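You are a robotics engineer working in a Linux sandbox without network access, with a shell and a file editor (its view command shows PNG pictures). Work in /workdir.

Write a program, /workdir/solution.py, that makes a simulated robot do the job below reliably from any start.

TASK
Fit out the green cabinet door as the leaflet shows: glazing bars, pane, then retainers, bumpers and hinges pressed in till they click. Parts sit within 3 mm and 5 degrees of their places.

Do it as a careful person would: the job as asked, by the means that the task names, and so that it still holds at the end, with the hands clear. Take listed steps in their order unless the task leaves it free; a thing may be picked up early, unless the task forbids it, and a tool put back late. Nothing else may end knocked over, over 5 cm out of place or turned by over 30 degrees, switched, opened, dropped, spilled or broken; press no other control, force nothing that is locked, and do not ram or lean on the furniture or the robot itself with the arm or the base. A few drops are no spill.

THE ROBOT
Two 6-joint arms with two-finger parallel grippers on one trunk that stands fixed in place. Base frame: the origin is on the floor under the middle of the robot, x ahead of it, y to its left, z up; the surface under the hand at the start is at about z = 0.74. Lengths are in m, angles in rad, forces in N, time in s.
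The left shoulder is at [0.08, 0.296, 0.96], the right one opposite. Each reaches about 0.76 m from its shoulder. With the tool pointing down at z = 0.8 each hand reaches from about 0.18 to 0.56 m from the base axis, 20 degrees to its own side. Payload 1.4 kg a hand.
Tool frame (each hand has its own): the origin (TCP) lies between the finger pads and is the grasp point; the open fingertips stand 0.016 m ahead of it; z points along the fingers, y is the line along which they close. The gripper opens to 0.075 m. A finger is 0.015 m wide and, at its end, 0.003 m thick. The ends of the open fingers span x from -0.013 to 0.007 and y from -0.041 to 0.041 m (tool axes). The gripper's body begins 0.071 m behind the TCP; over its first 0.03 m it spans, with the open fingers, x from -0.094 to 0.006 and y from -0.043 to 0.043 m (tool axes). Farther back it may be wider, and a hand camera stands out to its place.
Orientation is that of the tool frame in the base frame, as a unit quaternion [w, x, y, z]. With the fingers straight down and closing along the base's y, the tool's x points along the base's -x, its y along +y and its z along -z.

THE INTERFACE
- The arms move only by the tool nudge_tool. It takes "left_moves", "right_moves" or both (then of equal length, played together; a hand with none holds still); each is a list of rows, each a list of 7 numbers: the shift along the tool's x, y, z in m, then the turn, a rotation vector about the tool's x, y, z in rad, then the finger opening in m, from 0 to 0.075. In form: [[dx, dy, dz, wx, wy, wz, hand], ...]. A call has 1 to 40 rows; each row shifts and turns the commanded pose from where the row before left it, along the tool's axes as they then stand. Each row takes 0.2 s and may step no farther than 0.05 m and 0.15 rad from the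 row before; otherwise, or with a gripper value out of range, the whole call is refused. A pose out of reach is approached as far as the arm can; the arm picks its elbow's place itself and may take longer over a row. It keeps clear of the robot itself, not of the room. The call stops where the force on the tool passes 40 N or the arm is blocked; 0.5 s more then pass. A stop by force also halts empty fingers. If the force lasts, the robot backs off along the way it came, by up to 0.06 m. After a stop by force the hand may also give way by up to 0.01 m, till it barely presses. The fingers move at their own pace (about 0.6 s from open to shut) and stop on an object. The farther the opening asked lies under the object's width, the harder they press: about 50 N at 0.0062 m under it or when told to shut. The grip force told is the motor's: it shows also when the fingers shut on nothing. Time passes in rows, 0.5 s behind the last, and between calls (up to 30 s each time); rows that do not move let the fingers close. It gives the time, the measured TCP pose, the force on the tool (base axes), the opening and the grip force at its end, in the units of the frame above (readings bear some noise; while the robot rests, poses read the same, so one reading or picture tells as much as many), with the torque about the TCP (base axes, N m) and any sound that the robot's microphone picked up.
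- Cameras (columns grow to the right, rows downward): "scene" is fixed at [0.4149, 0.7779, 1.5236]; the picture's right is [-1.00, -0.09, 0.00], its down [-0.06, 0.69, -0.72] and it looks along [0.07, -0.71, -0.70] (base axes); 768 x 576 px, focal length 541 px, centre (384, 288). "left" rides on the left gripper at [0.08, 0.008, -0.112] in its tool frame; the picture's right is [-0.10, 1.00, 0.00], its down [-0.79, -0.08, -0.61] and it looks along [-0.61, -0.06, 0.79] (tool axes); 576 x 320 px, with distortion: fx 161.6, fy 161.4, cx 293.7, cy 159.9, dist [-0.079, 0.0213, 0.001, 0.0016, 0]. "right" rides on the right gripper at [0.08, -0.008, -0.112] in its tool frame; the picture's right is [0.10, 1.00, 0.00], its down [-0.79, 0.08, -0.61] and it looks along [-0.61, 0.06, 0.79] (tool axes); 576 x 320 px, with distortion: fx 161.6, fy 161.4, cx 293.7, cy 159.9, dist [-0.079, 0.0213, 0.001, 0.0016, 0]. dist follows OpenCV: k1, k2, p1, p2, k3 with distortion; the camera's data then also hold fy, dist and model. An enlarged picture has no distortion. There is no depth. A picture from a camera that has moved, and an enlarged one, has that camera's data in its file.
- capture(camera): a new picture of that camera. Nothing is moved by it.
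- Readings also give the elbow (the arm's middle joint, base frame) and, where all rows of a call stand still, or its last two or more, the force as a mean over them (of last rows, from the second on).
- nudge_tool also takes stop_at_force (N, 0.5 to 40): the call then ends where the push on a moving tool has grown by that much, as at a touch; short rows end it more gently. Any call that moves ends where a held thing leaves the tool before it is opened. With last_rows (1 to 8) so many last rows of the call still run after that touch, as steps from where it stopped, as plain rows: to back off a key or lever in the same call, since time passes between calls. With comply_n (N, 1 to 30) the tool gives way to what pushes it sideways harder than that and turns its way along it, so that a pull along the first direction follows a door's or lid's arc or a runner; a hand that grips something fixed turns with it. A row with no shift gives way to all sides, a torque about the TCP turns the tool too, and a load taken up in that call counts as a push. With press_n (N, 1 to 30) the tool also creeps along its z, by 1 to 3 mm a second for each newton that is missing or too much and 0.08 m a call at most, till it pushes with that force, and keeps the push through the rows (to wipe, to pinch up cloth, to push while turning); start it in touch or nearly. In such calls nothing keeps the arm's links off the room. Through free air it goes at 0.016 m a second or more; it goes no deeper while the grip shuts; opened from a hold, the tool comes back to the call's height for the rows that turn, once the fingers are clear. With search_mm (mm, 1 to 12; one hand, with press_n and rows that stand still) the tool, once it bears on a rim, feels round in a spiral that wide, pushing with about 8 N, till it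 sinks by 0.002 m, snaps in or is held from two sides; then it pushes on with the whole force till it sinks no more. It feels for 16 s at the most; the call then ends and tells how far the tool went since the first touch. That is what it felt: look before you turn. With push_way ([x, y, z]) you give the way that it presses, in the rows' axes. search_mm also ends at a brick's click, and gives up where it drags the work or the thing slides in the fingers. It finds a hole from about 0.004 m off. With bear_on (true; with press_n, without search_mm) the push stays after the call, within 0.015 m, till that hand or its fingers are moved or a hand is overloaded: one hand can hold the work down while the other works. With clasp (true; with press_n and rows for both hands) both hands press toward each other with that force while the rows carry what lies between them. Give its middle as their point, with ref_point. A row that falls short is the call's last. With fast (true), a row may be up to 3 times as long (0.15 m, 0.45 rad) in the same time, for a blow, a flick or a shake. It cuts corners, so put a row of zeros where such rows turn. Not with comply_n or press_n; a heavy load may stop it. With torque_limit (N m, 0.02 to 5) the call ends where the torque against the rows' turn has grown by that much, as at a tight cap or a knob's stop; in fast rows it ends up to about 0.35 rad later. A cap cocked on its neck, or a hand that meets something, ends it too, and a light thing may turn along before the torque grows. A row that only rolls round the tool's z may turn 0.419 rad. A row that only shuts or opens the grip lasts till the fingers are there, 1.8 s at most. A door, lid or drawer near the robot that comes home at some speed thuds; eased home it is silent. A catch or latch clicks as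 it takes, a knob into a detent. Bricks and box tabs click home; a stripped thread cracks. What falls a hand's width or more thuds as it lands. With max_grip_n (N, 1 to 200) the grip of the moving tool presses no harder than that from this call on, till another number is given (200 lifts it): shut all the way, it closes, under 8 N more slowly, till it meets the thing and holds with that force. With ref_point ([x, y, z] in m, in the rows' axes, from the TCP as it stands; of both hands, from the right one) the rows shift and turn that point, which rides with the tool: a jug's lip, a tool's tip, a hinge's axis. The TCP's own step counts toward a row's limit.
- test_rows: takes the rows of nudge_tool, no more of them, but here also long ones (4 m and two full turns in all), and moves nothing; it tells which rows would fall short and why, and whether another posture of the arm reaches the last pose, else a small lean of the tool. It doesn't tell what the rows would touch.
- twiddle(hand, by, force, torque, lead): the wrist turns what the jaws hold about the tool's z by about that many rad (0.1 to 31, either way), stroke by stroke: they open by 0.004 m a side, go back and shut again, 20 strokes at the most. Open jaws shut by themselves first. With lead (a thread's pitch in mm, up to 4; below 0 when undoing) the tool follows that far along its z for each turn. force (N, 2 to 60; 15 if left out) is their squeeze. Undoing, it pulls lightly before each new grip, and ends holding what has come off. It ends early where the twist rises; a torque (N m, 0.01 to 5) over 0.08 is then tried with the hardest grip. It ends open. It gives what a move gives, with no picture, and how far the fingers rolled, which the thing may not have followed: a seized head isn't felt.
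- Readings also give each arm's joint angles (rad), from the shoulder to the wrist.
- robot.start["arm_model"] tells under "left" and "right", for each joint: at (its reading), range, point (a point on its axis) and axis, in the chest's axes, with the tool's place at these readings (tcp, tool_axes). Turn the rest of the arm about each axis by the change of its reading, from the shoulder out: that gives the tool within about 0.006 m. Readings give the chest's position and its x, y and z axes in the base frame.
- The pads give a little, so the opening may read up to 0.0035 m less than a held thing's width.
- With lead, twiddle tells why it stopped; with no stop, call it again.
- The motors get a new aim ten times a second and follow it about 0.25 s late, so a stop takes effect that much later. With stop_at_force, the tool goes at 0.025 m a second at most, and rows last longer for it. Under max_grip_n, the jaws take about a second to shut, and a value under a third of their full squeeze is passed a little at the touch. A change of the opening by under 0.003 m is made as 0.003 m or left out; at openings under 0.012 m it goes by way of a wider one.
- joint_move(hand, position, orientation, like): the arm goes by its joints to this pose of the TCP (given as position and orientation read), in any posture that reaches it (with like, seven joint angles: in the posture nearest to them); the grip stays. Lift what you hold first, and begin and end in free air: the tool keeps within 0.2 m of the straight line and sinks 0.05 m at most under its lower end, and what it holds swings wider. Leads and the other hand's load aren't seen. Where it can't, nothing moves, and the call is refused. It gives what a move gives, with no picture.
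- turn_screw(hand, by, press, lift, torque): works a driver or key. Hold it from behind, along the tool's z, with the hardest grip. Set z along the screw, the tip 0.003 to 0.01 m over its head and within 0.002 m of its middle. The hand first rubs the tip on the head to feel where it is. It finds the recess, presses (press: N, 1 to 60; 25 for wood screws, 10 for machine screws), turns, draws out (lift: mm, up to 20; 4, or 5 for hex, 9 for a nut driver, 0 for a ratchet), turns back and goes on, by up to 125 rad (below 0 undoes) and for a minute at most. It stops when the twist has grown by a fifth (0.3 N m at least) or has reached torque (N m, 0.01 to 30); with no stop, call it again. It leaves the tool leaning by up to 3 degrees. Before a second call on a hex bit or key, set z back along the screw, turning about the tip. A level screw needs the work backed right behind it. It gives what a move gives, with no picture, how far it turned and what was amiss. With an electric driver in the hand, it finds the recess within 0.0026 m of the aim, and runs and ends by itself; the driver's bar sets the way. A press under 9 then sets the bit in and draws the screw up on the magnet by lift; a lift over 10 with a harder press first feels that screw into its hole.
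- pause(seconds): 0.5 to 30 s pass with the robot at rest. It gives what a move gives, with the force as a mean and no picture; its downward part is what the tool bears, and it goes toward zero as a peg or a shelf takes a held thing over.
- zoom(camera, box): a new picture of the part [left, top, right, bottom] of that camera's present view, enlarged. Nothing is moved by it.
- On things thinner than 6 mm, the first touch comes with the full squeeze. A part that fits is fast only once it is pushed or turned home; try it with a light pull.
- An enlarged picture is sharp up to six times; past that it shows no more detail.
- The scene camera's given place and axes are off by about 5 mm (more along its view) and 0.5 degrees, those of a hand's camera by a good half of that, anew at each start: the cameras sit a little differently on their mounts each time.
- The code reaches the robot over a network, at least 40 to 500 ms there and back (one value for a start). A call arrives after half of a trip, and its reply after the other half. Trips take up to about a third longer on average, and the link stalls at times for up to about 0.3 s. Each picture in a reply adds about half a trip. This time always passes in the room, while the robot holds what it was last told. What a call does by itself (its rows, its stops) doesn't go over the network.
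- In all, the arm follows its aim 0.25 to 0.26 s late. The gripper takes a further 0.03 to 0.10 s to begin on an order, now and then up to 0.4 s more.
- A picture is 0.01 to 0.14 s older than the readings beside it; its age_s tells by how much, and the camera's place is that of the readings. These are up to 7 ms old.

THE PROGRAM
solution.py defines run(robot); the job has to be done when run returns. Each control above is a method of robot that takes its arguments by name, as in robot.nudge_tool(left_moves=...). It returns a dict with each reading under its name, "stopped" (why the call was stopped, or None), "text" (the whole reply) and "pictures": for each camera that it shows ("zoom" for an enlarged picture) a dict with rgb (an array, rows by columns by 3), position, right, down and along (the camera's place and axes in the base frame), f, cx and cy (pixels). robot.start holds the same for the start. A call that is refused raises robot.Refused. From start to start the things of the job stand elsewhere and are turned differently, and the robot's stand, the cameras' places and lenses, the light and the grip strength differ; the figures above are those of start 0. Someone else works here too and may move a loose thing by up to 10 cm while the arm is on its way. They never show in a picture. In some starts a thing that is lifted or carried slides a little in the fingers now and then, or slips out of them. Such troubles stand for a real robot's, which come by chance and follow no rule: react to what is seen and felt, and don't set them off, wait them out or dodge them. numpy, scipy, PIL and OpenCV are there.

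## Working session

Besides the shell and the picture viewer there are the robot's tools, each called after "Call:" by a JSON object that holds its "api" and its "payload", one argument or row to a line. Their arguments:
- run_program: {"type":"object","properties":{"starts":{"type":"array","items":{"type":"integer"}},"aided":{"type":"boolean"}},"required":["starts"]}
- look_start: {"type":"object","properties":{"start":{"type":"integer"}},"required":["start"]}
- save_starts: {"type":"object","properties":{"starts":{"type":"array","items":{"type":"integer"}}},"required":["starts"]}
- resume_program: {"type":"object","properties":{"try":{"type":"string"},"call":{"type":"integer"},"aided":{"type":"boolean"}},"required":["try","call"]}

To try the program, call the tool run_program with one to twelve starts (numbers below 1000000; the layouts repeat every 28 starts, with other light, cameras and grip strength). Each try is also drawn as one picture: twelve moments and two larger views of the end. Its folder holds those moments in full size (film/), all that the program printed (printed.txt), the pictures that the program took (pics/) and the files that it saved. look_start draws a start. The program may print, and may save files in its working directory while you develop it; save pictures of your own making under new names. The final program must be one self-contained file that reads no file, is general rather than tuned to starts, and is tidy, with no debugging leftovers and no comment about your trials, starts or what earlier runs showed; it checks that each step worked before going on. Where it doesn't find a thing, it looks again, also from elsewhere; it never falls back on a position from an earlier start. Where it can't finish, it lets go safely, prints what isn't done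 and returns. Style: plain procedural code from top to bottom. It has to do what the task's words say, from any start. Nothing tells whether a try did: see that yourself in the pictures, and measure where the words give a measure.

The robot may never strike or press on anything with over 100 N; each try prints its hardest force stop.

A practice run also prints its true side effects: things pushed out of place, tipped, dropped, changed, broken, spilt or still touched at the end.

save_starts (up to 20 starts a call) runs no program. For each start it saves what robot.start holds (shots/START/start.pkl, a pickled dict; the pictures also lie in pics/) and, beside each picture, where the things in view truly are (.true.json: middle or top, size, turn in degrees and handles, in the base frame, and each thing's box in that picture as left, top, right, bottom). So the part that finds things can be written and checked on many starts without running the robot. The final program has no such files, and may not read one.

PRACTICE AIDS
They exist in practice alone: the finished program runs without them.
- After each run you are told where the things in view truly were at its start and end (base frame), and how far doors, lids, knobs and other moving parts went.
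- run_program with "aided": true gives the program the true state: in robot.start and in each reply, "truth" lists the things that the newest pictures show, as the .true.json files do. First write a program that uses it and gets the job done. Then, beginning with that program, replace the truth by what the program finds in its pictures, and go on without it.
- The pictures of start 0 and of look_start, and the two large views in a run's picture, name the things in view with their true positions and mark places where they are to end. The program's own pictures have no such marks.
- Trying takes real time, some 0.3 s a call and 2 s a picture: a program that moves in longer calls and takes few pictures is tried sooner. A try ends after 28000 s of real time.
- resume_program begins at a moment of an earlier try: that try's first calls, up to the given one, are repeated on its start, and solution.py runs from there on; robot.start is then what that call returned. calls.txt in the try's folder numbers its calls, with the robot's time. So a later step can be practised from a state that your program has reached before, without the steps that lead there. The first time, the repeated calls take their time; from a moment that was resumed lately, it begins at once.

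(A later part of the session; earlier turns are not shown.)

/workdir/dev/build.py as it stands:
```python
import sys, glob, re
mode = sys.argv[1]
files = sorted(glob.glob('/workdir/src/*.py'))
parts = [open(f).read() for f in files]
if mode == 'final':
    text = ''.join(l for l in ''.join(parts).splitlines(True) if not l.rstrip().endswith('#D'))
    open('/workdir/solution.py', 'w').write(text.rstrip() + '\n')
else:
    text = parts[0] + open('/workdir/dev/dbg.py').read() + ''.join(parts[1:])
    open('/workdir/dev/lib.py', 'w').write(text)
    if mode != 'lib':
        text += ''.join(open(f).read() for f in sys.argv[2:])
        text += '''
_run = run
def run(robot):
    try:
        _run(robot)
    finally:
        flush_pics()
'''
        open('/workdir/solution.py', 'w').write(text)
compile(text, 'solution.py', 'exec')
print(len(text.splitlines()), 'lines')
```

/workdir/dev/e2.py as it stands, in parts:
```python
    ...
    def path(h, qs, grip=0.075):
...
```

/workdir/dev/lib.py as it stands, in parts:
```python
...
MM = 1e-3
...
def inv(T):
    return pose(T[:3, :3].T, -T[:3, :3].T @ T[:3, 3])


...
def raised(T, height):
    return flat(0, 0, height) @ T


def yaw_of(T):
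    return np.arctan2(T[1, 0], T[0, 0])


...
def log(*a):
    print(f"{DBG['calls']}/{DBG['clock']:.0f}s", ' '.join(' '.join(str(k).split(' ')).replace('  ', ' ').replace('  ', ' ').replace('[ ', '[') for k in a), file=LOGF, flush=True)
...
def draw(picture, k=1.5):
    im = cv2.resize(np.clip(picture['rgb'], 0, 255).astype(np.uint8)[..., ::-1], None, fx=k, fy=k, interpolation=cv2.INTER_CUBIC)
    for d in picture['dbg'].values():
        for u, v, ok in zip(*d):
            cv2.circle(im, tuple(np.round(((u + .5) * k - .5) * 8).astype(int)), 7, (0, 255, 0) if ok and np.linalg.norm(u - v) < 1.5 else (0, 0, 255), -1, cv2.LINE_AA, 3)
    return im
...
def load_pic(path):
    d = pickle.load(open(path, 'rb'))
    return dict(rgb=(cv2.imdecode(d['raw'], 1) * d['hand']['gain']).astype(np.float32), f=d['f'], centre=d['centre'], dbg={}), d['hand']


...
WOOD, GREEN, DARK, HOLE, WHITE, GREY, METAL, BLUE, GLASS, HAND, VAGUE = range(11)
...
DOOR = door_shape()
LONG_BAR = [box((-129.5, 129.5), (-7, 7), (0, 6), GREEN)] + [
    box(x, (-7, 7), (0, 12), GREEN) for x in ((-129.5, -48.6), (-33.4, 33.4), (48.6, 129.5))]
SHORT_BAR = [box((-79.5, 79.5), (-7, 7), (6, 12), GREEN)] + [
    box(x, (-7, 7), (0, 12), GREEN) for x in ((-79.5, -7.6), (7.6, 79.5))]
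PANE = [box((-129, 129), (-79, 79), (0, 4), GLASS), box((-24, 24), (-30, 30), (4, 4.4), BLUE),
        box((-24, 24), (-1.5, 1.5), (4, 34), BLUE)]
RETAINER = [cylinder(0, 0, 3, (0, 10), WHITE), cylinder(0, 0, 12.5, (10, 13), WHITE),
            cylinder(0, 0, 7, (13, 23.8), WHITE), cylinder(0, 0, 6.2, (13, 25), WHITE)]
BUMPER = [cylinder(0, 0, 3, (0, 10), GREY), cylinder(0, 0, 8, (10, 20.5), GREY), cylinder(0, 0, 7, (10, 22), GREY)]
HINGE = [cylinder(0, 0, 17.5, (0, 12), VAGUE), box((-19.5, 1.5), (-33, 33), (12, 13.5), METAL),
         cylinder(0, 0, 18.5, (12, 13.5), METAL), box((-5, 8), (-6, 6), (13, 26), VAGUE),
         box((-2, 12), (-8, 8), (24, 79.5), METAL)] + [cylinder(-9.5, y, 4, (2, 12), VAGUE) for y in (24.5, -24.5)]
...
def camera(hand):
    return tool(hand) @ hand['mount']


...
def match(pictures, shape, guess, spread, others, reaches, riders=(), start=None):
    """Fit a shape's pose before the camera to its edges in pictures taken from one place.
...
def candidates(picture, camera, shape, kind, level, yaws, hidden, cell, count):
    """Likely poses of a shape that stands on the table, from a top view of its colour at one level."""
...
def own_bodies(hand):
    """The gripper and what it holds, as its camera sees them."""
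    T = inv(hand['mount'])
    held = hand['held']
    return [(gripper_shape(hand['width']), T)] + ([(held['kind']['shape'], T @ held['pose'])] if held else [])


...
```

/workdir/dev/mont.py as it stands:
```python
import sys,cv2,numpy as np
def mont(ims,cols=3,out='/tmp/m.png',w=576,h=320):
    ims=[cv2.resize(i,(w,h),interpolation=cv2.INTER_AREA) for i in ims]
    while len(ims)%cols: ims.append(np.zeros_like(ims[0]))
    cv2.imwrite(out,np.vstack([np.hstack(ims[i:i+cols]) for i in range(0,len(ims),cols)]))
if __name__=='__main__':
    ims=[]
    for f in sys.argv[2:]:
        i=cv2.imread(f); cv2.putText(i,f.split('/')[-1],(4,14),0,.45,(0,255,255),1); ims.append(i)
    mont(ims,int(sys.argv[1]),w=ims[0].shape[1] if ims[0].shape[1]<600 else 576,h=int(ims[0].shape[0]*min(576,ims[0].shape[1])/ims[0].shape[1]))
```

```bash
cd /workdir; for s in 0 13 18; do echo == $s; cat runs/008_start$s/log.txt; done; ls runs/008_start0 runs/008_start0/my
```

```text
== 0
3/6s door fits [(0.81, 471), (0.65, 409), (0.29, 118), (0.28, 120)]
5/9s  door 0.9 518 [0.6 -1.7 0.2 -1.6 14.4 -0.3]
6/9s  door 0.73 1445 [-1. -1.1 -1.8 3. -11.7 2.4]
9/14s  door 0.84 520 [4. -7.3 -0.9 6.2 -24.1 -0.7]
10/14s  door 0.72 1165 [0.6 -0.5 0.3 1.3 3.3 -0.1]
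13/20s  door 0.95 729 [-1. 0.2 -2.1 -2.5 7.6 4.4]
14/20s  door 0.78 1619 [0.1 -0.6 -1.1 2.4 -6.5 1.3]
17/24s  door 0.64 590 [-0.2 -1.7 0.8 -1.6 3.3 8.4]
18/24s  door 0.64 1444 [-0.1 -0.3 -0.3 1.7 -1.9 -0.5]
19/24s mount [154.4 119.5 414. 122.5] [1.8 3.2 -3.9] [2.86, 2.86]
21/27s  door 0.86 608 [0.8 1.1 4.9 1.2 -0. 0.5]
22/27s  door 0.79 1853 [-0.5 0.1 -2.9 2.3 -7.6 -0.6]
23/27s mount [154.4 119.5 413.4 140.5] [1.8 0.6 -4.2] [0.16, 0.16]
23/27s errors [16. 18.6 1. -4.3 -2.8 -27.4 -8.9 2.7 2.9 18.4 -8.3 -39.3 1.6 0.9 3.8 0.1 0.6 -0.5 2.2 -0.2 1.1 -0.1 1.1 0. -1. ] door in base [531.2 -50.2 737.3]
23/27s  res [-0.9 1.1 0.9 -5.3 -2.2 -3.3]
23/27s  res [0.3 -0.2 -0.4 -1.9 -0.9 -1.2]
23/27s  res [0.2 -0.5 0.8 1.3 0.2 0.2]
23/27s  res [-0. -0. -1.8 0.4 -0.5 1.5]
23/27s  res [0.1 -1.2 0.3 0.6 2.3 5.7]
23/27s  res [0.2 0.7 0.3 0.9 -1.8 -0.9]
24/32s survey
28/39s door fits [(0.89, 462), (0.69, 405), (0.44, 271), (0.36, 162)]
30/43s  door 0.92 411 [-0.5 2.5 -0.2 1.1 0.6 2.6]
31/43s  door 0.75 1063 [-0.5 0.2 -0.4 -3.3 -2.5 2.9]
34/47s  door 0.89 677 [-3.7 -3.1 2.6 -3.9 -25.2 -0.5]
35/47s  door 0.79 1619 [0. -0.2 -0.1 1.1 -0.9 1.6]
38/54s  door 0.89 625 [4.2 3.2 -0.2 4.9 4.8 -7.6]
39/54s  door 0.77 1501 [0.1 0.4 -0.5 -1.3 -4.1 0.5]
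42/57s  door 0.79 666 [2.8 0.2 1.2 3.3 0.8 -7.2]
43/57s  door 0.76 1842 [0.1 -0. 0.1 0.7 0.3 0.7]
44/57s mount [141.1 138.5 451.1 74.5] [-1.3 2.7 24.6] [4.39, 4.39]
46/61s  door 0.85 680 [1.9 1.4 7.1 0.9 4. -0.7]
47/61s  door 0.74 1701 [0.2 -0.4 -1.6 -2.1 -3.5 1.2]
48/61s mount [141.1 138.5 434.8 113.5] [0.4 -0.5 15. ] [0.05, 0.05]
48/61s errors [-25. -9.8 4.4 3.9 -2.7 41.1 2.4 -5.5 4.9 -43. 26.3 -45.2 1.9 1.3 3.7 3.2 -1.3 1.1 5.9 6.8 -0.7 0.2 1.3 -0.5 -1.6] door in base [543.9 -46.3 734.3]
48/61s  res [-0.7 -1.5 0.7 1.7 1.7 0.4]
48/61s  res [0. -0.3 1. 0.8 0.4 5.6]
48/61s  res [-0.1 0.2 -0.3 2. -1.8 0.6]
48/61s  res [0.1 0.7 -1. -1.2 -4. -2.2]
48/61s  res [0.4 0.8 -0.4 0.9 -0.5 -4.8]
48/61s  res [0.2 0.2 0.1 -2. 0. -0.8]
49/66s survey
51/68s survey
== 13
3/6s door fits [(0.78, 405), (0.59, 330), (0.31, 177), (0.29, 123)]
5/10s  door 0.87 516 [1.6 -0.7 -0.3 -0.1 2.9 -0.3]
6/10s  door 0.73 1479 [-0.5 -0.9 -0.9 3.1 -5.6 1.4]
9/16s  door 0.78 486 [4.1 -5.7 0.8 4.1 -31. -2.8]
10/16s  door 0.67 1062 [-1.1 0.2 -0.7 1. -5.4 -2.1]
13/23s  door 0.93 740 [-1.2 0.4 -1.7 9.8 8. 9.2]
14/23s  door 0.76 1610 [0.2 0.1 -0.7 0.3 -4.4 0.1]
17/27s  door 0.66 640 [-0.6 -0.4 -1. 1. 11.2 8. ]
18/27s  door 0.66 1502 [-0. -0.2 -0. -0.5 0.4 0.3]
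19/27s mount [152.8 131.5 413.8 155.5] [0.7 -1.3 -1.2] [0.31, 0.31]
21/32s  door 0.74 525 [3.3 2. 2.4 2.3 -7. 0.3]
22/32s  door 0.73 1715 [-0.1 -0.7 0.7 1.9 2.2 1.2]
22/32s errors [27.4 32.2 1.5 -3.6 -2. -33.3 -13.6 4.2 11. 40.5 -10.9 -47.1 2.4 -1.8 0.3 2.2 -6. 1.4 1.3 2.9 3.5 0.8 -0.1 0.6 -0.7] door in base [525.6 -53.2 737.3]
22/32s  res [-0.7 0.8 1. -7. 1. -2.8]
22/32s  res [0.6 -0.2 -0.2 -1.8 0.1 -1.8]
22/32s  res [-0.6 -0.2 0.6 1.4 -8.3 -3.3]
22/32s  res [0. -0.1 -1.2 1.5 1.1 2.5]
22/32s  res [-0.1 -0.6 -0.2 0.5 4.5 4.7]
22/32s  res [0.8 0.3 0.1 2.1 -1.4 0.6]
23/37s survey
27/44s door fits [(0.87, 374), (0.63, 309), (0.4, 224), (0.46, 232)]
29/48s  door 0.89 446 [0.3 2. -0.5 -0.8 3.4 0.3]
30/48s  door 0.68 1043 [0.1 0.6 -1.9 -4.4 -6.1 -0.4]
33/54s  door 0.91 655 [2.9 0.7 -0. 0.9 -10.5 -0.3]
34/54s  door 0.77 1523 [0.3 -0.2 0.2 0.6 0.8 0.7]
37/60s  door 0.9 618 [-0.5 0.6 -1.4 -4.6 8.5 -7.2]
38/60s  door 0.73 1391 [-0. 0. -0.4 0. -4.1 0.9]
41/65s  door 0.79 675 [0.7 -0.2 -0.6 1.1 6.7 -5. ]
42/65s  door 0.72 1759 [0. 0.1 0.1 -0.2 -0.6 -0.1]
43/65s mount [147.7 154.5 413.9 131.5] [2. -2.8 1.7] [0.07, 0.07]
45/69s  door 0.81 642 [-0.2 -0.2 8.7 -2.5 -4.2 -2.3]
46/69s  door 0.72 1618 [0.5 -0.5 -1.2 -1.5 -1.5 0.6]
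46/69s errors [3.4 -11.4 3.4 3.6 -2.1 -6.3 -1.1 -1.4 6.8 8.8 26. 0. 2.3 -0. 3.5 2.5 -6. 1.4 4.6 3.3 2. 0.8 0.7 0.1 -0.8] door in base [532.5 -47.8 735.6]
46/69s  res [-0.7 -1.2 1.3 5.5 1.2 2.1]
46/69s  res [0.3 0.5 -0.7 -0.6 -1.9 1.9]
46/69s  res [-0.3 0.1 0.9 1.2 -3.8 1.9]
46/69s  res [0. 0.4 -1.2 -1.6 1.2 -2. ]
46/69s  res [-0. 0.3 -0.5 0.1 2. -2.7]
46/69s  res [0.7 -0. 0.2 -2. -1.6 -0.9]
47/74s survey
49/77s survey
== 18
3/6s door fits [(0.8, 465), (0.64, 405), (0.26, 129), (0.36, 135)]
5/10s  door 0.87 525 [1.5 1.1 0.5 -5.2 9.4 -3.6]
6/10s  door 0.77 1599 [-0.6 -1.5 -1.8 4.8 -9.5 2.4]
9/16s  door 0.86 540 [1.7 -3.1 1.3 3.7 -13.8 -1.3]
10/16s  door 0.77 1223 [0. 0.1 -0.2 -0.5 0.2 -0.6]
13/24s  door 0.93 749 [0.4 -1.1 -1. -4. 6. 2.2]
14/24s  door 0.82 1756 [0.4 0.2 -0.9 -0.1 -4.4 0.1]
17/29s  door 0.73 749 [0.1 -1.8 0.9 -1.2 3.3 8.6]
18/29s  door 0.74 1807 [0.1 -0. -0.2 0.1 0.3 -0.3]
19/29s mount [150.8 123.5 420.2 146.5] [0.8 -1.3 2.6] [0.02, 0.02]
21/34s  door 0.9 654 [0.3 -1.5 7. 5.3 2.2 -0.3]
22/34s  door 0.82 1932 [-0.7 1.3 -2.6 -3.8 -8.6 -2.4]
22/34s errors [-1.1 31.1 0.2 -3.6 -2.3 -22. -3.8 -0.4 -1.7 17. 42.8 -36.5 1.1 1.6 2.1 -1.5 0. -0.9 2.9 1.9 3.8 0. 1. 0.1 -1.4] door in base [533.9 -58.3 738.4]
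22/34s  res [-0.6 0.4 0.7 -2.7 -1.1 -0.4]
22/34s  res [0.3 0.2 -0.6 -2.2 -1. -1.6]
22/34s  res [0.3 -0.5 0.7 -0.4 0.7 -0.1]
22/34s  res [0. 0.3 -1.3 0.2 -2. 0.2]
22/34s  res [-0. -1.5 0.2 1.3 2.4 6.6]
22/34s  res [0.1 1.1 0.3 0.2 -1.3 -2.1]
23/39s survey
27/46s door fits [(0.83, 321), (0.6, 270), (0.82, 318), (0.6, 269)]
29/51s  door 0.87 405 [3.1 0.4 0.5 6.8 -3. 2.4]
30/51s  door 0.77 1115 [0. 0.6 -1.2 -3.2 -3.6 0.8]
33/56s  door 0.94 730 [1.9 3.5 2.6 -6. -41.9 2.9]
34/56s  door 0.8 1588 [-0.1 -0.4 0. 2. -1. 1.9]
37/64s  door 0.89 655 [3.1 1. -2.6 8.2 7.5 -7.2]
38/64s  door 0.79 1593 [0.1 0.3 -0.5 -0.6 -3.6 0.5]
41/69s  door 0.84 673 [0.8 0. -0. 2.1 0.8 -8. ]
42/69s  door 0.78 1833 [0.2 -0. 0. 1. 0.6 0.5]
43/69s mount [160.2 146.5 415.8 83.5] [0.6 4.9 1.1] [5.86, 5.86]
45/74s  door 0.8 666 [1.4 0.3 5.4 -1.8 -5.9 -5.1]
46/74s  door 0.76 1740 [0.2 -0.5 -0.9 -0.5 -1.9 1.4]
47/74s mount [160.2 146.5 435.1 122.5] [-2.3 -1.2 6.1] [0.07, 0.07]
47/74s errors [21.2 -69.1 -0.8 5.3 -2.7 89.8 -18.8 3.4 -1.5 55.9 23.4 -116.2 -0.7 1.1 3.7 0.6 -2.2 -0.6 5.6 2.3 0.4 0.3 0.9 -0. -0.9] door in base [530.2 -36. 739.5]
47/74s  res [-0.8 -1.1 0.7 2.2 0.3 1.9]
47/74s  res [0.5 0.4 -0. 1. 0.4 5.5]
47/74s  res [-0.2 0.2 1.4 1.8 -1.5 1.2]
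47/74s  res [0. 0.2 -1.7 -0.1 -1.1 -1.6]
47/74s  res [-0. 0.4 -0.6 0.8 0.5 -4.5]
47/74s  res [0.5 -0.2 0.2 -0.9 -2.7 -2.6]
48/80s survey
50/82s survey
runs/008_start0:
calls.txt
film
film.png
log.txt
my
pics
printed.txt
solution.py
state.pkl

runs/008_start0/my:
0003.jpg
0003.pkl
0005.jpg
0005.pkl
0006.jpg
0006.pkl
0007.jpg
0007.pkl
0009.jpg
0009.pkl
0010.jpg
0010.pkl
0011.jpg
0011.pkl
0013.jpg
0013.pkl
0014.jpg
0014.pkl
0015.jpg
0015.pkl
0017.jpg
0017.pkl
0018.jpg
0018.pkl
0019.jpg
0019.pkl
0021.jpg
0021.pkl
0022.jpg
0022.pkl
0023.jpg
0023.pkl
0025.jpg
0025.pkl
0028.jpg
0028.pkl
0030.jpg
0030.pkl
0031.jpg
0031.pkl
0032.jpg
0032.pkl
0034.jpg
0034.pkl
0035.jpg
0035.pkl
0036.jpg
0036.pkl
0038.jpg
0038.pkl
0039.jpg
0039.pkl
0040.jpg
0040.pkl
0042.jpg
0042.pkl
0043.jpg
0043.pkl
0044.jpg
0044.pkl
0046.jpg
0046.pkl
0047.jpg
0047.pkl
0048.jpg
0048.pkl
0050.jpg
0050.pkl
0052.jpg
0052.pkl
```

```bash
cd /workdir; python3 dev/mont.py 3 runs/008_start0/my/00{24,25,50,52,43,47}.jpg 2>&1 | tail -1;  python3 dev/mont.py 3 runs/008_start0/my/00{25,50,52}.jpg runs/008_start13/my/00{24,48,50}.jpg runs/008_start18/my/00{24,49,51}.jpg; cat shots/0/pics/000_scene.true.json 2>/dev/null | head -50; ls shots/0 shots/0/pics
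```

```text
AttributeError: 'NoneType' object has no attribute 'shape'
{"time_s": 0.0, "things": [{"name": "long glazing bar", "centre": [0.542, 0.179, 0.746], "size": [0.259, 0.014, 0.012], "yaw": -3.0, "tilt": 0, "foot_top_z": [0.74, 0.752], "box": [276, 347, 417, 373]}, {"name": "short glazing bar", "centre": [0.529, 0.218, 0.746], "size": [0.014, 0.159, 0.012], "yaw": -91.0, "tilt": 0, "foot_top_z": [0.74, 0.752], "box": [305, 369, 395, 386]}, {"name": "short glazing bar", "centre": [0.45, 0.289, 0.746], "size": [0.014, 0.159, 0.012], "yaw": -86.0, "tilt": 0, "foot_top_z": [0.74, 0.752], "box": [343, 409, 439, 423]}, {"name": "clear pane", "centre": [0.542, -0.391, 0.757], "size": [0.258, 0.158, 0.034], "yaw": -24.0, "tilt": 0, "foot_top_z": [0.74, 0.774], "box": [320, 158, 435, 216]}, {"name": "glass retainer", "centre": [0.396, 0.443, 0.758], "size": [0.025, 0.025, 0.025], "yaw": -108.0, "tilt": 0, "foot_top_z": [0.746, 0.771], "box": [411, 498, 428, 516]}, {"name": "glass retainer", "centre": [0.445, 0.426, 0.758], "size": [0.025, 0.025, 0.025], "yaw": -108.0, "tilt": 0, "foot_top_z": [0.746, 0.771], "box": [378, 484, 395, 501]}, {"name": "glass retainer", "centre": [0.495, 0.41, 0.758], "size": [0.025, 0.025, 0.025], "yaw": -108.0, "tilt": 0, "foot_top_z": [0.746, 0.771], "box": [346, 471, 363, 487]}, {"name": "glass retainer", "centre": [0.381, 0.397, 0.758], "size": [0.025, 0.025, 0.025], "yaw": -108.0, "tilt": 0, "foot_top_z": [0.746, 0.771], "box": [423, 469, 439, 486]}, {"name": "stem bumper", "centre": [0.43, 0.381, 0.757], "size": [0.016, 0.016, 0.022], "yaw": -108.0, "tilt": 0, "foot_top_z": [0.746, 0.768], "box": [394, 457, 404, 470]}, {"name": "stem bumper", "centre": [0.48, 0.365, 0.757], "size": [0.016, 0.016, 0.022], "yaw": -108.0, "tilt": 0, "foot_top_z":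 [0.746, 0.768], "box": [363, 445, 373, 457]}, {"name": "cup hinge", "centre": [0.655, 0.258, 0.78], "size": [0.066, 0.038, 0.08], "yaw": -116.0, "tilt": 0, "foot_top_z": [0.74, 0.819], "box": [259, 358, 294, 407]}, {"name": "cup hinge", "centre": [0.592, 0.398, 0.78], "size": [0.066, 0.038, 0.08], "yaw": -95.0, "tilt": 0, "foot_top_z": [0.74, 0.819], "box": [277, 439, 310, 490]}, {"name": "fittings block", "centre": [0.438, 0.404, 0.748], "size": [0.09, 0.15, 0.016], "yaw": -108.0, "tilt": 0, "foot_top_z": [0.74, 0.756], "box": [335, 436, 450, 531]}, {"name": "green door frame", "centre": [0.535, -0.05, 0.751], "size": [0.36, 0.26, 0.022], "yaw": -90.0, "tilt": 0, "foot_top_z": [0.74, 0.762], "box": [284, 214, 429, 345]}]}shots/0:
pics
start.pkl

shots/0/pics:
000_left.json
000_left.png
000_left.true.json
000_right.json
000_right.png
000_right.true.json
000_scene.json
000_scene.png
000_scene.true.json
```

View /tmp/m.png

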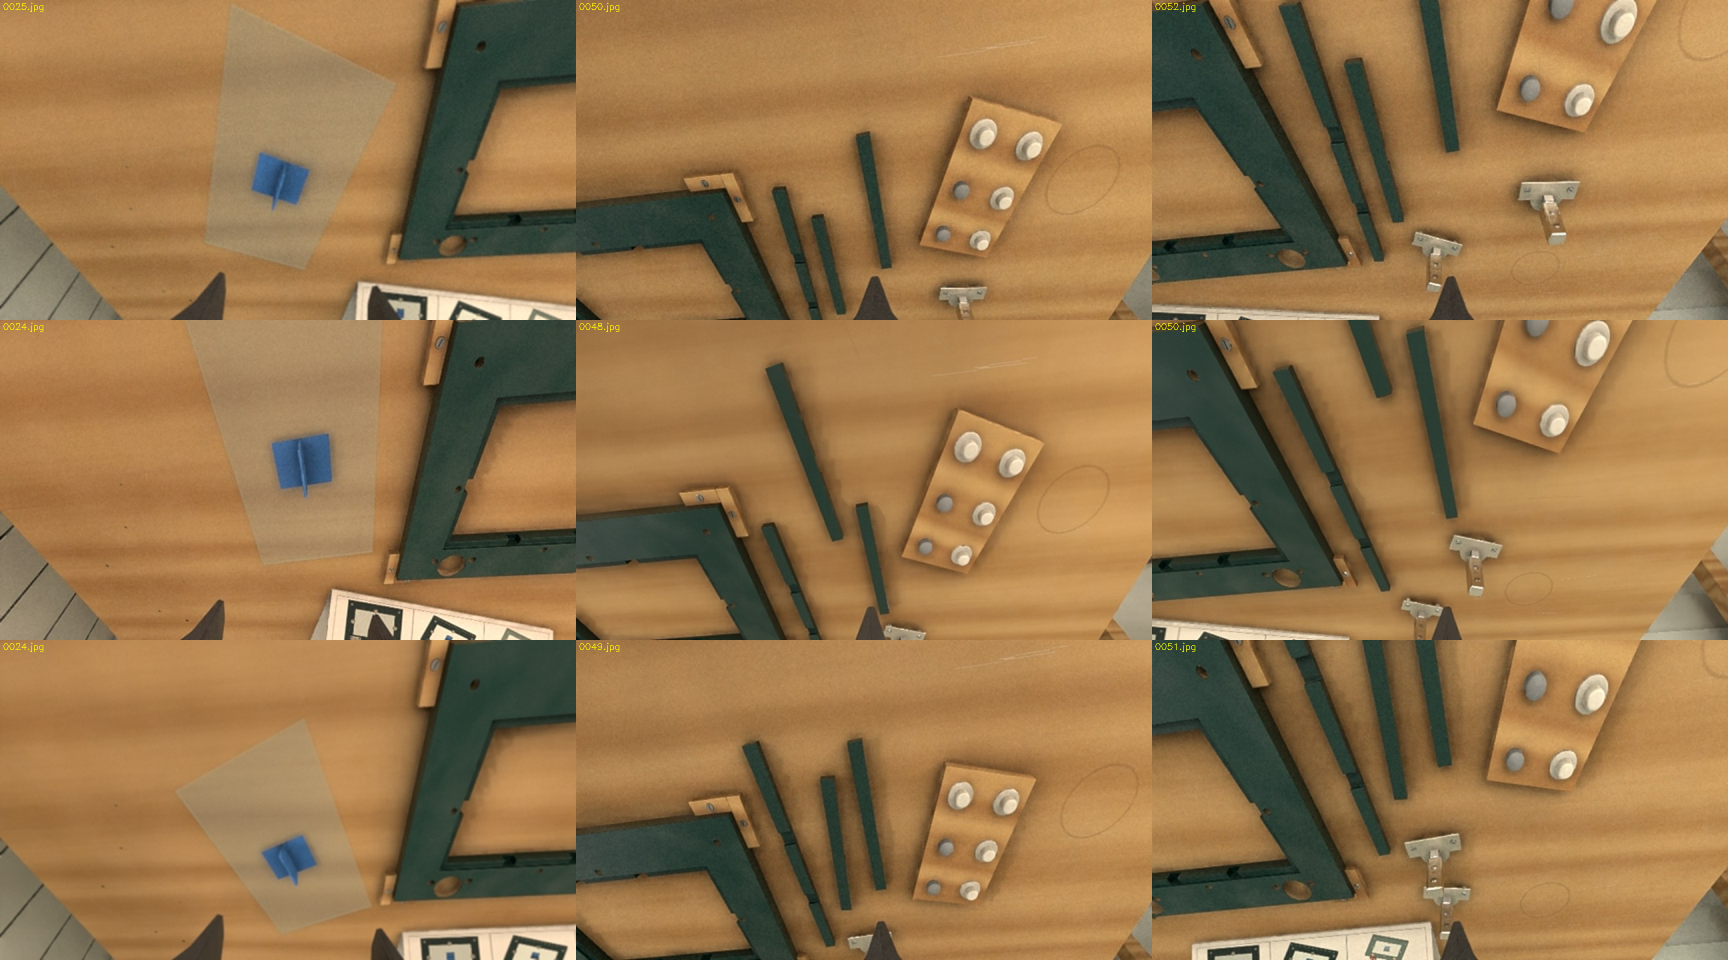

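View /workdir/start0/pics/000_scene.png

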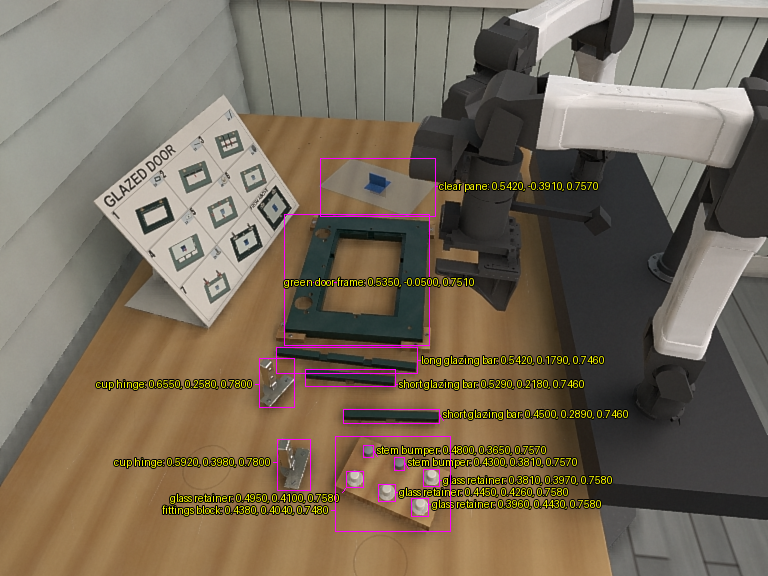

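```bash
cd /workdir; cat > dev/t1.py <<'EOF'
import sys, json, glob, time
sys.path.insert(0, '/workdir/dev')
from lib import *
from mont import mont
def truth(s):
    out = {}
    for f in glob.glob(f'/workdir/shots/{s}/pics/*.true.json'):
        for t in json.load(open(f))['things']:
            out[(t['name'], tuple(t['centre']))] = t
    return list(out.values())
K = {'long glazing bar': (LONG_BAR, GREEN, 12, 0, range(0, 180, 3), 0.002), 'short glazing bar': (SHORT_BAR, GREEN, 12, 0, range(0, 180, 4), 0.002),
     'glass retainer': (RETAINER, WHITE, 20, 6, [0], 0.002), 'stem bumper': (BUMPER, GREY, 24, 6, [0], 0.002),
     'cup hinge': (HINGE, METAL, 13.5, 0, range(0, 360, 12), 0.002), 'clear pane': (PANE, BLUE, 4, 0, range(0, 180, 10), 0.002)}
ims = []
for s in (0, 13, 14, 17, 18):
    lines = open(f'/workdir/runs/008_start{s}/log.txt').read().split('\n')
    ns = [int(l.split('/')[0]) + 1 for l in lines if 'survey' in l]
    T = truth(s)
    for name in sys.argv[1:]:
        shape, kind, level, z, yaws, cell = K[name]
        for n in (ns[:1] if name == 'clear pane' else ns[1:]):
            pic, hand = load_pic(f'/workdir/runs/008_start{s}/my/{n:04d}.pkl')
            eye = camera(hand)
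            t0 = time.time()
            cs = candidates(pic, eye, shape, kind, level * MM, np.radians(yaws), own_bodies(hand), cell, 5)
            t1 = time.time()
            im = draw(pic, 1)
            for P, sc in cs:
                P = raised(P, z * MM)
                fit = match([pic], shape, inv(eye) @ P, [0.01, 0.01, 0.001, 0.005, 0.005, 0.15], own_bodies(hand) + [(DOOR, inv(eye))], (8, 5, 3, 2))
                Q = eye @ fit['pose']
                near = min([t for t in T if t['name'] == name], key=lambda t: np.linalg.norm(np.array(t['centre'][:2]) - [0.535, -0.05] - Q[:2, 3]))
                print(s, n, name, 'score %.2f share %.2f n %d' % (sc, fit['share'], fit['count']), 'pos', Q[:3, 3] * 1e3, 'err', (Q[:2, 3] - np.array(near['centre'][:2]) + [0.535, -0.05]) * 1e3, 'cand', (P[:2,3]-Q[:2,3])*1e3, 'yaw %.1f' % np.degrees(yaw_of(Q)), near['yaw'], 't %.1f' % (t1 - t0))
                if fit['share'] > 0.4:
                    for u, v, ok in zip(*pic['dbg'][id(shape)]):
                        cv2.circle(im, tuple(np.round(u).astype(int)), 1, (0, 255, 0) if ok and np.linalg.norm(u - v) < 1.5 else (0, 0, 255), -1)
            ims.append(im)
mont(ims[:12], 3)
EOF
python3 dev/build.py lib; python3 dev/t1.py 'long glazing bar' 'short glazing bar'
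```

```text
759 lines
0 50 long glazing bar score 0.64 share 0.86 n 186 pos [ -2.9 231.9  -0.1] err [-9.9  2.9] cand [-4.   1.1] yaw 177.4 -3.0 t 0.7
0 50 long glazing bar score 0.63 share 0.59 n 158 pos [-50.  234.   -0.2] err [-57.   5.] cand [5.  0.9] yaw 177.4 -3.0 t 0.7
0 50 long glazing bar score 0.57 share 0.53 n 164 pos [-74.5 235.1  -0.2] err [-81.5   6.1] cand [5.6 1.9] yaw 177.4 -3.0 t 0.7
0 50 long glazing bar score 0.57 share 0.93 n 189 pos [  5.5 231.5  -0.2] err [-1.5  2.5] cand [11.5 -0.6] yaw 177.4 -3.0 t 0.7
0 50 long glazing bar score 0.51 share 0.73 n 74 pos [-47.6 344.3  -0. ] err [-54.6 115.3] cand [ 0.7 -1.3] yaw 3.7 -3.0 t 0.7
0 52 long glazing bar score 0.81 share 0.93 n 363 pos [  5.5 232.9  -0.6] err [-1.5  3.9] cand [4.8 0.3] yaw 177.5 -3.0 t 0.6
0 52 long glazing bar score 0.76 share 0.84 n 308 pos [-18.3 233.9  -0.5] err [-25.3   4.9] cand [4.6 1.3] yaw 177.5 -3.0 t 0.6
0 52 long glazing bar score 0.71 share 0.74 n 287 pos [ 31.3 231.8  -0.4] err [24.3  2.8] cand [5.  1.4] yaw 177.5 -3.0 t 0.6
0 52 long glazing bar score 0.67 share 0.85 n 278 pos [-43.5 235.   -0.4] err [-50.5   6. ] cand [3.8 0.2] yaw 177.5 -3.0 t 0.6
0 52 long glazing bar score 0.64 share 0.72 n 249 pos [ 53.  230.8  -0.3] err [46.   1.8] cand [7.3 0.4] yaw 177.5 -3.0 t 0.6
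0 50 short glazing bar score 0.80 share 0.93 n 179 pos [-44.5 233.8  -0.1] err [-38.5 -34.2] cand [-0.5  1.2] yaw 177.4 -91.0 t 0.8
0 50 short glazing bar score 0.80 share 0.94 n 92 pos [-86.4 341.7  -0.1] err [-1.4  2.7] cand [-2.6 -0.8] yaw 3.7 -86.0 t 0.8
0 50 short glazing bar score 0.77 share 0.99 n 73 pos [ -8.1 270.8   0. ] err [-2.1  2.8] cand [-4.8  0.1] yaw -0.5 -91.0 t 0.8
0 50 short glazing bar score 0.74 share 0.84 n 140 pos [-18.6 232.6  -0.2] err [-12.6 -35.4] cand [5.7 0.3] yaw 177.5 -91.0 t 0.8
0 50 short glazing bar score 0.67 share 0.73 n 149 pos [-68.6 234.8  -0.1] err [-62.6 -33.2] cand [-0.4  2.1] yaw 177.4 -91.0 t 0.8
0 52 short glazing bar score 0.86 share 0.83 n 151 pos [ -7.1 272.   -0.1] err [-1.1  4. ] cand [-2.6  1.2] yaw -0.3 -91.0 t 0.8
0 52 short glazing bar score 0.80 share 0.89 n 246 pos [-43.3 235.1  -0.3] err [-37.3 -32.9] cand [3.5 0.2] yaw 177.5 -91.0 t 0.8
0 52 short glazing bar score 0.79 share 0.87 n 201 pos [ 49.6 231.1  -0.2] err [ 55.6 -36.9] cand [-3.3  2.1] yaw 177.6 -91.0 t 0.8
0 52 short glazing bar score 0.78 share 0.82 n 218 pos [-14.4 233.9  -0.3] err [ -8.4 -34.1] cand [0.7 1.4] yaw 177.5 -91.0 t 0.8
0 52 short glazing bar score 0.77 share 0.84 n 211 pos [ 12.4 232.7  -0.3] err [ 18.4 -35.3] cand [3.9 0.5] yaw 177.5 -91.0 t 0.8
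13 48 long glazing bar score 0.59 share 1.00 n 211 pos [ 26.7 227.8  -0.2] err [-2.3  1.8] cand [-3.5  0.8] yaw 3.1 3.0 t 0.6
13 48 long glazing bar score 0.58 share 0.66 n 178 pos [-15.4 225.4  -0.2] err [-44.4  -0.6] cand [0.6 1.1] yaw 3.1 3.0 t 0.6
13 48 long glazing bar score 0.56 share 0.57 n 180 pos [-48.4 223.7  -0.2] err [-77.4  -2.3] cand [3.6 0.9] yaw 3.1 3.0 t 0.6
13 48 long glazing bar score 0.51 share 0.53 n 132 pos [-120.8  292.6   -0.1] err [-149.8   66.6] cand [ 0.  -0.1] yaw 8.9 3.0 t 0.6
13 48 long glazing bar score 0.50 share 0.54 n 177 pos [-70.7 222.5  -0.2] err [-99.7  -3.5] cand [-0.1  2.1] yaw 3.1 3.0 t 0.6
13 50 long glazing bar score 0.84 share 0.96 n 385 pos [ 27.6 228.5  -0.7] err [-1.4  2.5] cand [0.1 2.3] yaw 3.1 3.0 t 0.6
13 50 long glazing bar score 0.76 share 0.75 n 301 pos [  4.4 227.4  -0.4] err [-24.6   1.4] cand [-0.7  1.4] yaw 3.1 3.0 t 0.6
13 50 long glazing bar score 0.73 share 0.79 n 288 pos [ 51.8 229.9  -0.4] err [22.8  3.9] cand [1.8 0.9] yaw 3.1 3.0 t 0.6
13 50 long glazing bar score 0.67 share 0.73 n 268 pos [-21.3 226.   -0.4] err [-50.3   0. ] cand [1.  0.8] yaw 3.1 3.0 t 0.6
13 50 long glazing bar score 0.65 share 0.71 n 256 pos [ 75.9 231.3  -0.3] err [46.9  5.3] cand [1.7 1.5] yaw 3.1 3.0 t 0.6
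13 48 short glazing bar score 0.83 share 0.80 n 146 pos [-156.5  287.    -0.2] err [-2.5  1. ] cand [-2.3 -0.4] yaw 8.9 -81.0 t 0.8
13 48 short glazing bar score 0.81 share 0.95 n 195 pos [-23.2 225.1  -0.2] err [   9.8 -112.9] cand [0.4 1.5] yaw 3.2 -85.0 t 0.8
13 48 short glazing bar score 0.74 share 0.86 n 167 pos [  0.1 226.3  -0.2] err [  33.1 -111.7] cand [1.1 2.2] yaw 3.1 -85.0 t 0.8
13 48 short glazing bar score 0.72 share 0.94 n 73 pos [-34.9 339.6  -0. ] err [-1.9  1.6] cand [-1.9 -1. ] yaw 5.0 -85.0 t 0.8
13 48 short glazing bar score 0.69 share 0.74 n 154 pos [-48.  223.7  -0.2] err [ -15.  -114.3] cand [1.1 0.8] yaw 3.1 -85.0 t 0.8
13 50 short glazing bar score 0.86 share 0.92 n 252 pos [-22.1 226.   -0.3] err [  10.9 -112. ] cand [-0.3  0.8] yaw 3.1 -85.0 t 0.8
13 50 short glazing bar score 0.82 share 0.86 n 228 pos [  1.6 227.3  -0.3] err [  34.6 -110.7] cand [-0.   1.5] yaw 3.1 -85.0 t 0.8
13 50 short glazing bar score 0.81 share 0.93 n 200 pos [ 74.1 231.3  -0.1] err [ 107.1 -106.7] cand [-2.5  1.5] yaw 3.2 -85.0 t 0.8
13 50 short glazing bar score 0.81 share 0.90 n 103 pos [-33.5 340.5  -0.1] err [-0.5  2.5] cand [3.1 0.4] yaw 5.0 -85.0 t 0.8
13 50 short glazing bar score 0.79 share 0.85 n 205 pos [ 34.3 229.1  -0.3] err [  67.3 -108.9] cand [1.3 1.7] yaw 3.1 -85.0 t 0.8
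14 48 long glazing bar score 0.80 share 0.91 n 293 pos [-66.1 248.8  -0.5] err [-2.1  2.8] cand [0.4 2.4] yaw 1.8 2.0 t 0.6
14 48 long glazing bar score 0.74 share 0.72 n 246 pos [-89.7 248.1  -0.3] err [-25.7   2.1] cand [0.  1.1] yaw 1.7 2.0 t 0.6
14 48 long glazing bar score 0.70 share 0.78 n 217 pos [-41.9 249.6  -0.3] err [22.1  3.6] cand [2.2 1.6] yaw 1.8 2.0 t 0.6
14 48 long glazing bar score 0.65 share 0.59 n 223 pos [-117.2  247.2   -0.2] err [-53.2   1.2] cand [ 3.6 -0. ] yaw 1.7 2.0 t 0.6
14 48 long glazing bar score 0.59 share 0.76 n 184 pos [-16.  250.4  -0.2] err [48.   4.4] cand [0.3 2.9] yaw 1.7 2.0 t 0.6
14 50 long glazing bar score 0.59 share 0.84 n 238 pos [-64.9 248.   -0.5] err [-0.9  2. ] cand [2.8 0.6] yaw 1.6 2.0 t 0.6
14 50 long glazing bar score 0.59 share 0.60 n 203 pos [-28.8 248.9  -0.3] err [35.2  2.9] cand [4.7 1.6] yaw 1.7 2.0 t 0.6
14 50 long glazing bar score 0.57 share 0.56 n 222 pos [ 12.6 250.2  -0.3] err [76.6  4.2] cand [-4.7  2.3] yaw 1.7 2.0 t 0.6
14 50 long glazing bar score 0.52 share 0.52 n 80 pos [ 27.5 290.6  -0. ] err [91.5 44.6] cand [ 6.4 -0.1] yaw 177.3 2.0 t 0.6
14 50 long glazing bar score 0.52 share 0.63 n 93 pos [ 69.4 288.7  -0. ] err [133.4  42.7] cand [-1.5 -0.1] yaw 177.3 2.0 t 0.6
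14 48 short glazing bar score 0.80 share 0.87 n 208 pos [-112.8  247.4   -0.2] err [-53.8 -90.6] cand [-0.9  1.8] yaw 1.8 -96.0 t 0.8
14 48 short glazing bar score 0.79 share 0.93 n 134 pos [-60.8 341.3  -0.1] err [-1.8  3.3] cand [-2.9 -0. ] yaw 174.1 -96.0 t 0.8
14 48 short glazing bar score 0.79 share 0.81 n 159 pos [-23.2 250.2  -0.2] err [-42.2 -37.8] cand [-0.5  1. ] yaw 1.8 -93.0 t 0.8
14 48 short glazing bar score 0.76 share 0.78 n 182 pos [-87.9 248.2  -0.2] err [-28.9 -89.8] cand [0.2 1. ] yaw 1.7 -96.0 t 0.8
14 48 short glazing bar score 0.76 share 0.76 n 158 pos [-51.5 249.3  -0.2] err [-70.5 -38.7] cand [1.8 2. ] yaw 1.7 -93.0 t 0.8
14 50 short glazing bar score 0.82 share 0.76 n 205 pos [-15.9 249.4  -0.2] err [-34.9 -38.6] cand [-4.2  1.1] yaw 1.7 -93.0 t 0.8
14 50 short glazing bar score 0.82 share 0.93 n 90 pos [ 19.4 291.   -0. ] err [0.4 3. ] cand [-1.5 -0.5] yaw 177.3 -93.0 t 0.8
14 50 short glazing bar score 0.75 share 0.72 n 189 pos [-46.6 248.5  -0.3] err [-65.6 -39.5] cand [0.5 2.1] yaw 1.6 -93.0 t 0.8
14 50 short glazing bar score 0.70 share 0.65 n 169 pos [  5.9 250.1  -0.2] err [-13.1 -37.9] cand [-0.   0.5] yaw 1.7 -93.0 t 0.8
14 50 short glazing bar score 0.69 share 0.64 n 69 pos [ -6.1 292.2   0. ] err [-25.1   4.2] cand [0.  0.3] yaw 177.3 -93.0 t 0.8
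17 49 long glazing bar score 0.64 share 0.99 n 227 pos [  8.3 235.7  -0.2] err [-1.7  1.7] cand [-0.9  2.7] yaw 5.0 5.0 t 0.6
17 49 long glazing bar score 0.63 share 0.66 n 196 pos [-28.4 232.4  -0.1] err [-38.4  -1.6] cand [-0.2  1.9] yaw 5.0 5.0 t 0.6
17 49 long glazing bar score 0.61 share 0.61 n 195 pos [-52.6 230.3  -0.1] err [-62.6  -3.7] cand [-0.  2.] yaw 5.0 5.0 t 0.6
17 49 long glazing bar score 0.55 share 0.88 n 176 pos [ 29.8 237.5  -0.1] err [19.8  3.5] cand [1.6 2.9] yaw 4.9 5.0 t 0.6
17 49 long glazing bar score 0.53 share 0.55 n 184 pos [-74.8 228.5  -0.2] err [-84.8  -5.5] cand [-1.8 -0.1] yaw 5.0 5.0 t 0.6
17 51 long glazing bar score 0.83 share 0.95 n 387 pos [  9.5 236.4  -0.6] err [-0.5  2.4] cand [-3.9  0.9] yaw 5.1 5.0 t 0.6
17 51 long glazing bar score 0.73 share 0.81 n 299 pos [-20.8 233.7  -0.4] err [-30.8  -0.3] cand [2.4 1.6] yaw 5.1 5.0 t 0.6
17 51 long glazing bar score 0.73 share 0.83 n 312 pos [ 26.6 237.9  -0.4] err [16.6  3.9] cand [3.  1.4] yaw 5.1 5.0 t 0.6
17 51 long glazing bar score 0.66 share 0.79 n 269 pos [-42.6 231.8  -0.3] err [-52.6  -2.2] cand [0.2 1.6] yaw 5.1 5.0 t 0.6
17 51 long glazing bar score 0.65 share 0.73 n 262 pos [ 52.1 240.3  -0.3] err [42.1  6.3] cand [1.5 3. ] yaw 5.1 5.0 t 0.6
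17 49 short glazing bar score 0.81 share 0.94 n 199 pos [-41.5 231.4  -0.1] err [ -8.5 -68.6] cand [-1.1  1. ] yaw 5.0 -88.0 t 0.8
17 49 short glazing bar score 0.75 share 0.85 n 174 pos [-20.9 233.2  -0.2] err [ 12.1 -66.8] cand [2.2 1.2] yaw 4.9 -88.0 t 0.8
17 49 short glazing bar score 0.72 share 0.86 n 159 pos [  2.4 235.2  -0.1] err [ 35.4 -64.8] cand [3.  1.2] yaw 4.9 -88.0 t 0.8
17 49 short glazing bar score 0.70 share 0.97 n 71 pos [-59.8 353.2  -0. ] err [-2.8  1.2] cand [ 1.2 -0.8] yaw 165.9 -104.0 t 0.8
17 49 short glazing bar score 0.68 share 0.70 n 157 pos [-66.7 229.2  -0.2] err [-33.7 -70.8] cand [0.1 1.2] yaw 5.1 -88.0 t 0.8
17 51 short glazing bar score 0.85 share 0.93 n 264 pos [-39.  232.2  -0.3] err [ -6.  -67.8] cand [-1.4  1.1] yaw 5.2 -88.0 t 0.8
17 51 short glazing bar score 0.81 share 0.89 n 196 pos [ 50.2 240.2  -0.2] err [ 83.2 -59.8] cand [-0.6  1.1] yaw 5.1 -88.0 t 0.8
17 51 short glazing bar score 0.80 share 0.84 n 216 pos [  0.8 235.8  -0.3] err [ 33.8 -64.2] cand [0.8 1.6] yaw 5.2 -88.0 t 0.8
17 51 short glazing bar score 0.80 share 0.89 n 94 pos [-34.1 302.8  -0. ] err [-1.1  2.8] cand [-0.3  0.5] yaw 2.0 -88.0 t 0.8
17 51 short glazing bar score 0.80 share 0.84 n 198 pos [ 24.1 237.9  -0.2] err [ 57.1 -62.1] cand [1.5 1.4] yaw 5.2 -88.0 t 0.8
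18 49 long glazing bar score 0.81 share 0.96 n 336 pos [-61.3 234.2  -0.4] err [-6.3  3.2] cand [-4.4  0.1] yaw 3.5 4.0 t 0.6
18 49 long glazing bar score 0.75 share 0.88 n 285 pos [-45.3 235.2  -0.3] err [9.7 4.2] cand [3.5 1.1] yaw 3.5 4.0 t 0.6
18 49 long glazing bar score 0.72 share 0.69 n 260 pos [-92.4 232.3  -0.3] err [-37.4   1.3] cand [0.7 2. ] yaw 3.5 4.0 t 0.6
18 49 long glazing bar score 0.64 share 0.86 n 243 pos [-19.9 236.8  -0.3] err [35.1  5.8] cand [2.2 1.6] yaw 3.5 4.0 t 0.6
18 49 long glazing bar score 0.64 share 0.57 n 226 pos [-118.3  230.7   -0.2] err [-63.3  -0.3] cand [2.6 1.6] yaw 3.5 4.0 t 0.6
18 51 long glazing bar score 0.61 share 0.81 n 247 pos [-51.4 236.5  -0.4] err [3.6 5.5] cand [5.6 2. ] yaw 3.5 4.0 t 0.6
18 51 long glazing bar score 0.60 share 0.65 n 228 pos [-10.3 239.   -0.3] err [44.7  8. ] cand [2.5 1.4] yaw 3.6 4.0 t 0.6
18 51 long glazing bar score 0.58 share 0.61 n 249 pos [ 23.3 241.2  -0.4] err [78.3 10.2] cand [-5.1  1.2] yaw 3.7 4.0 t 0.6
18 51 long glazing bar score 0.57 share 0.81 n 233 pos [-65.6 235.6  -0.4] err [-10.6   4.6] cand [-4.1  0.8] yaw 3.6 4.0 t 0.6
18 51 long glazing bar score 0.52 share 0.00 n 0 pos [  2.2 172.4   0. ] err [ 57.2 -58.6] cand [ 0. -0.] yaw 0.0 4.0 t 0.6
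18 49 short glazing bar score 0.85 share 0.94 n 223 pos [-105.1  231.6   -0.3] err [-35.1 -49.4] cand [-0.6  0.8] yaw 3.5 -94.0 t 0.8
18 49 short glazing bar score 0.82 share 0.90 n 83 pos [-72.9 284.7  -0. ] err [-2.9  3.7] cand [-0.9 -0.3] yaw 176.0 -94.0 t 0.8
18 49 short glazing bar score 0.82 share 0.90 n 180 pos [-16.4 237.1  -0.2] err [ 53.6 -43.9] cand [-1.3  1.3] yaw 3.6 -94.0 t 0.8
18 49 short glazing bar score 0.81 share 0.95 n 95 pos [-98.8 325.6  -0.1] err [-2.8  3.6] cand [-0.9  0.8] yaw 2.7 -87.0 t 0.8
18 49 short glazing bar score 0.80 share 0.86 n 201 pos [-74.6 233.4  -0.2] err [ -4.6 -47.6] cand [-1.1  0.9] yaw 3.5 -94.0 t 0.8
18 51 short glazing bar score 0.86 share 0.86 n 229 pos [-10.1 239.1  -0.3] err [ 59.9 -41.9] cand [-1.6  1.4] yaw 3.6 -94.0 t 0.8
18 51 short glazing bar score 0.82 share 0.81 n 219 pos [-35.6 237.5  -0.4] err [ 34.4 -43.5] cand [-0.1  1. ] yaw 3.6 -94.0 t 0.8
18 51 short glazing bar score 0.71 share 0.74 n 188 pos [ 10.8 240.4  -0.3] err [ 80.8 -40.6] cand [1.5 2. ] yaw 3.6 -94.0 t 0.8
18 51 short glazing bar score 0.68 share 0.77 n 178 pos [-61.3 235.9  -0.3] err [  8.7 -45.1] cand [1.5 0.6] yaw 3.6 -94.0 t 0.8
18 51 short glazing bar score 0.62 share 0.96 n 73 pos [-73.5 286.4   0. ] err [-3.5  5.4] cand [-0.2  0. ] yaw 176.2 -94.0 t 0.8
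```

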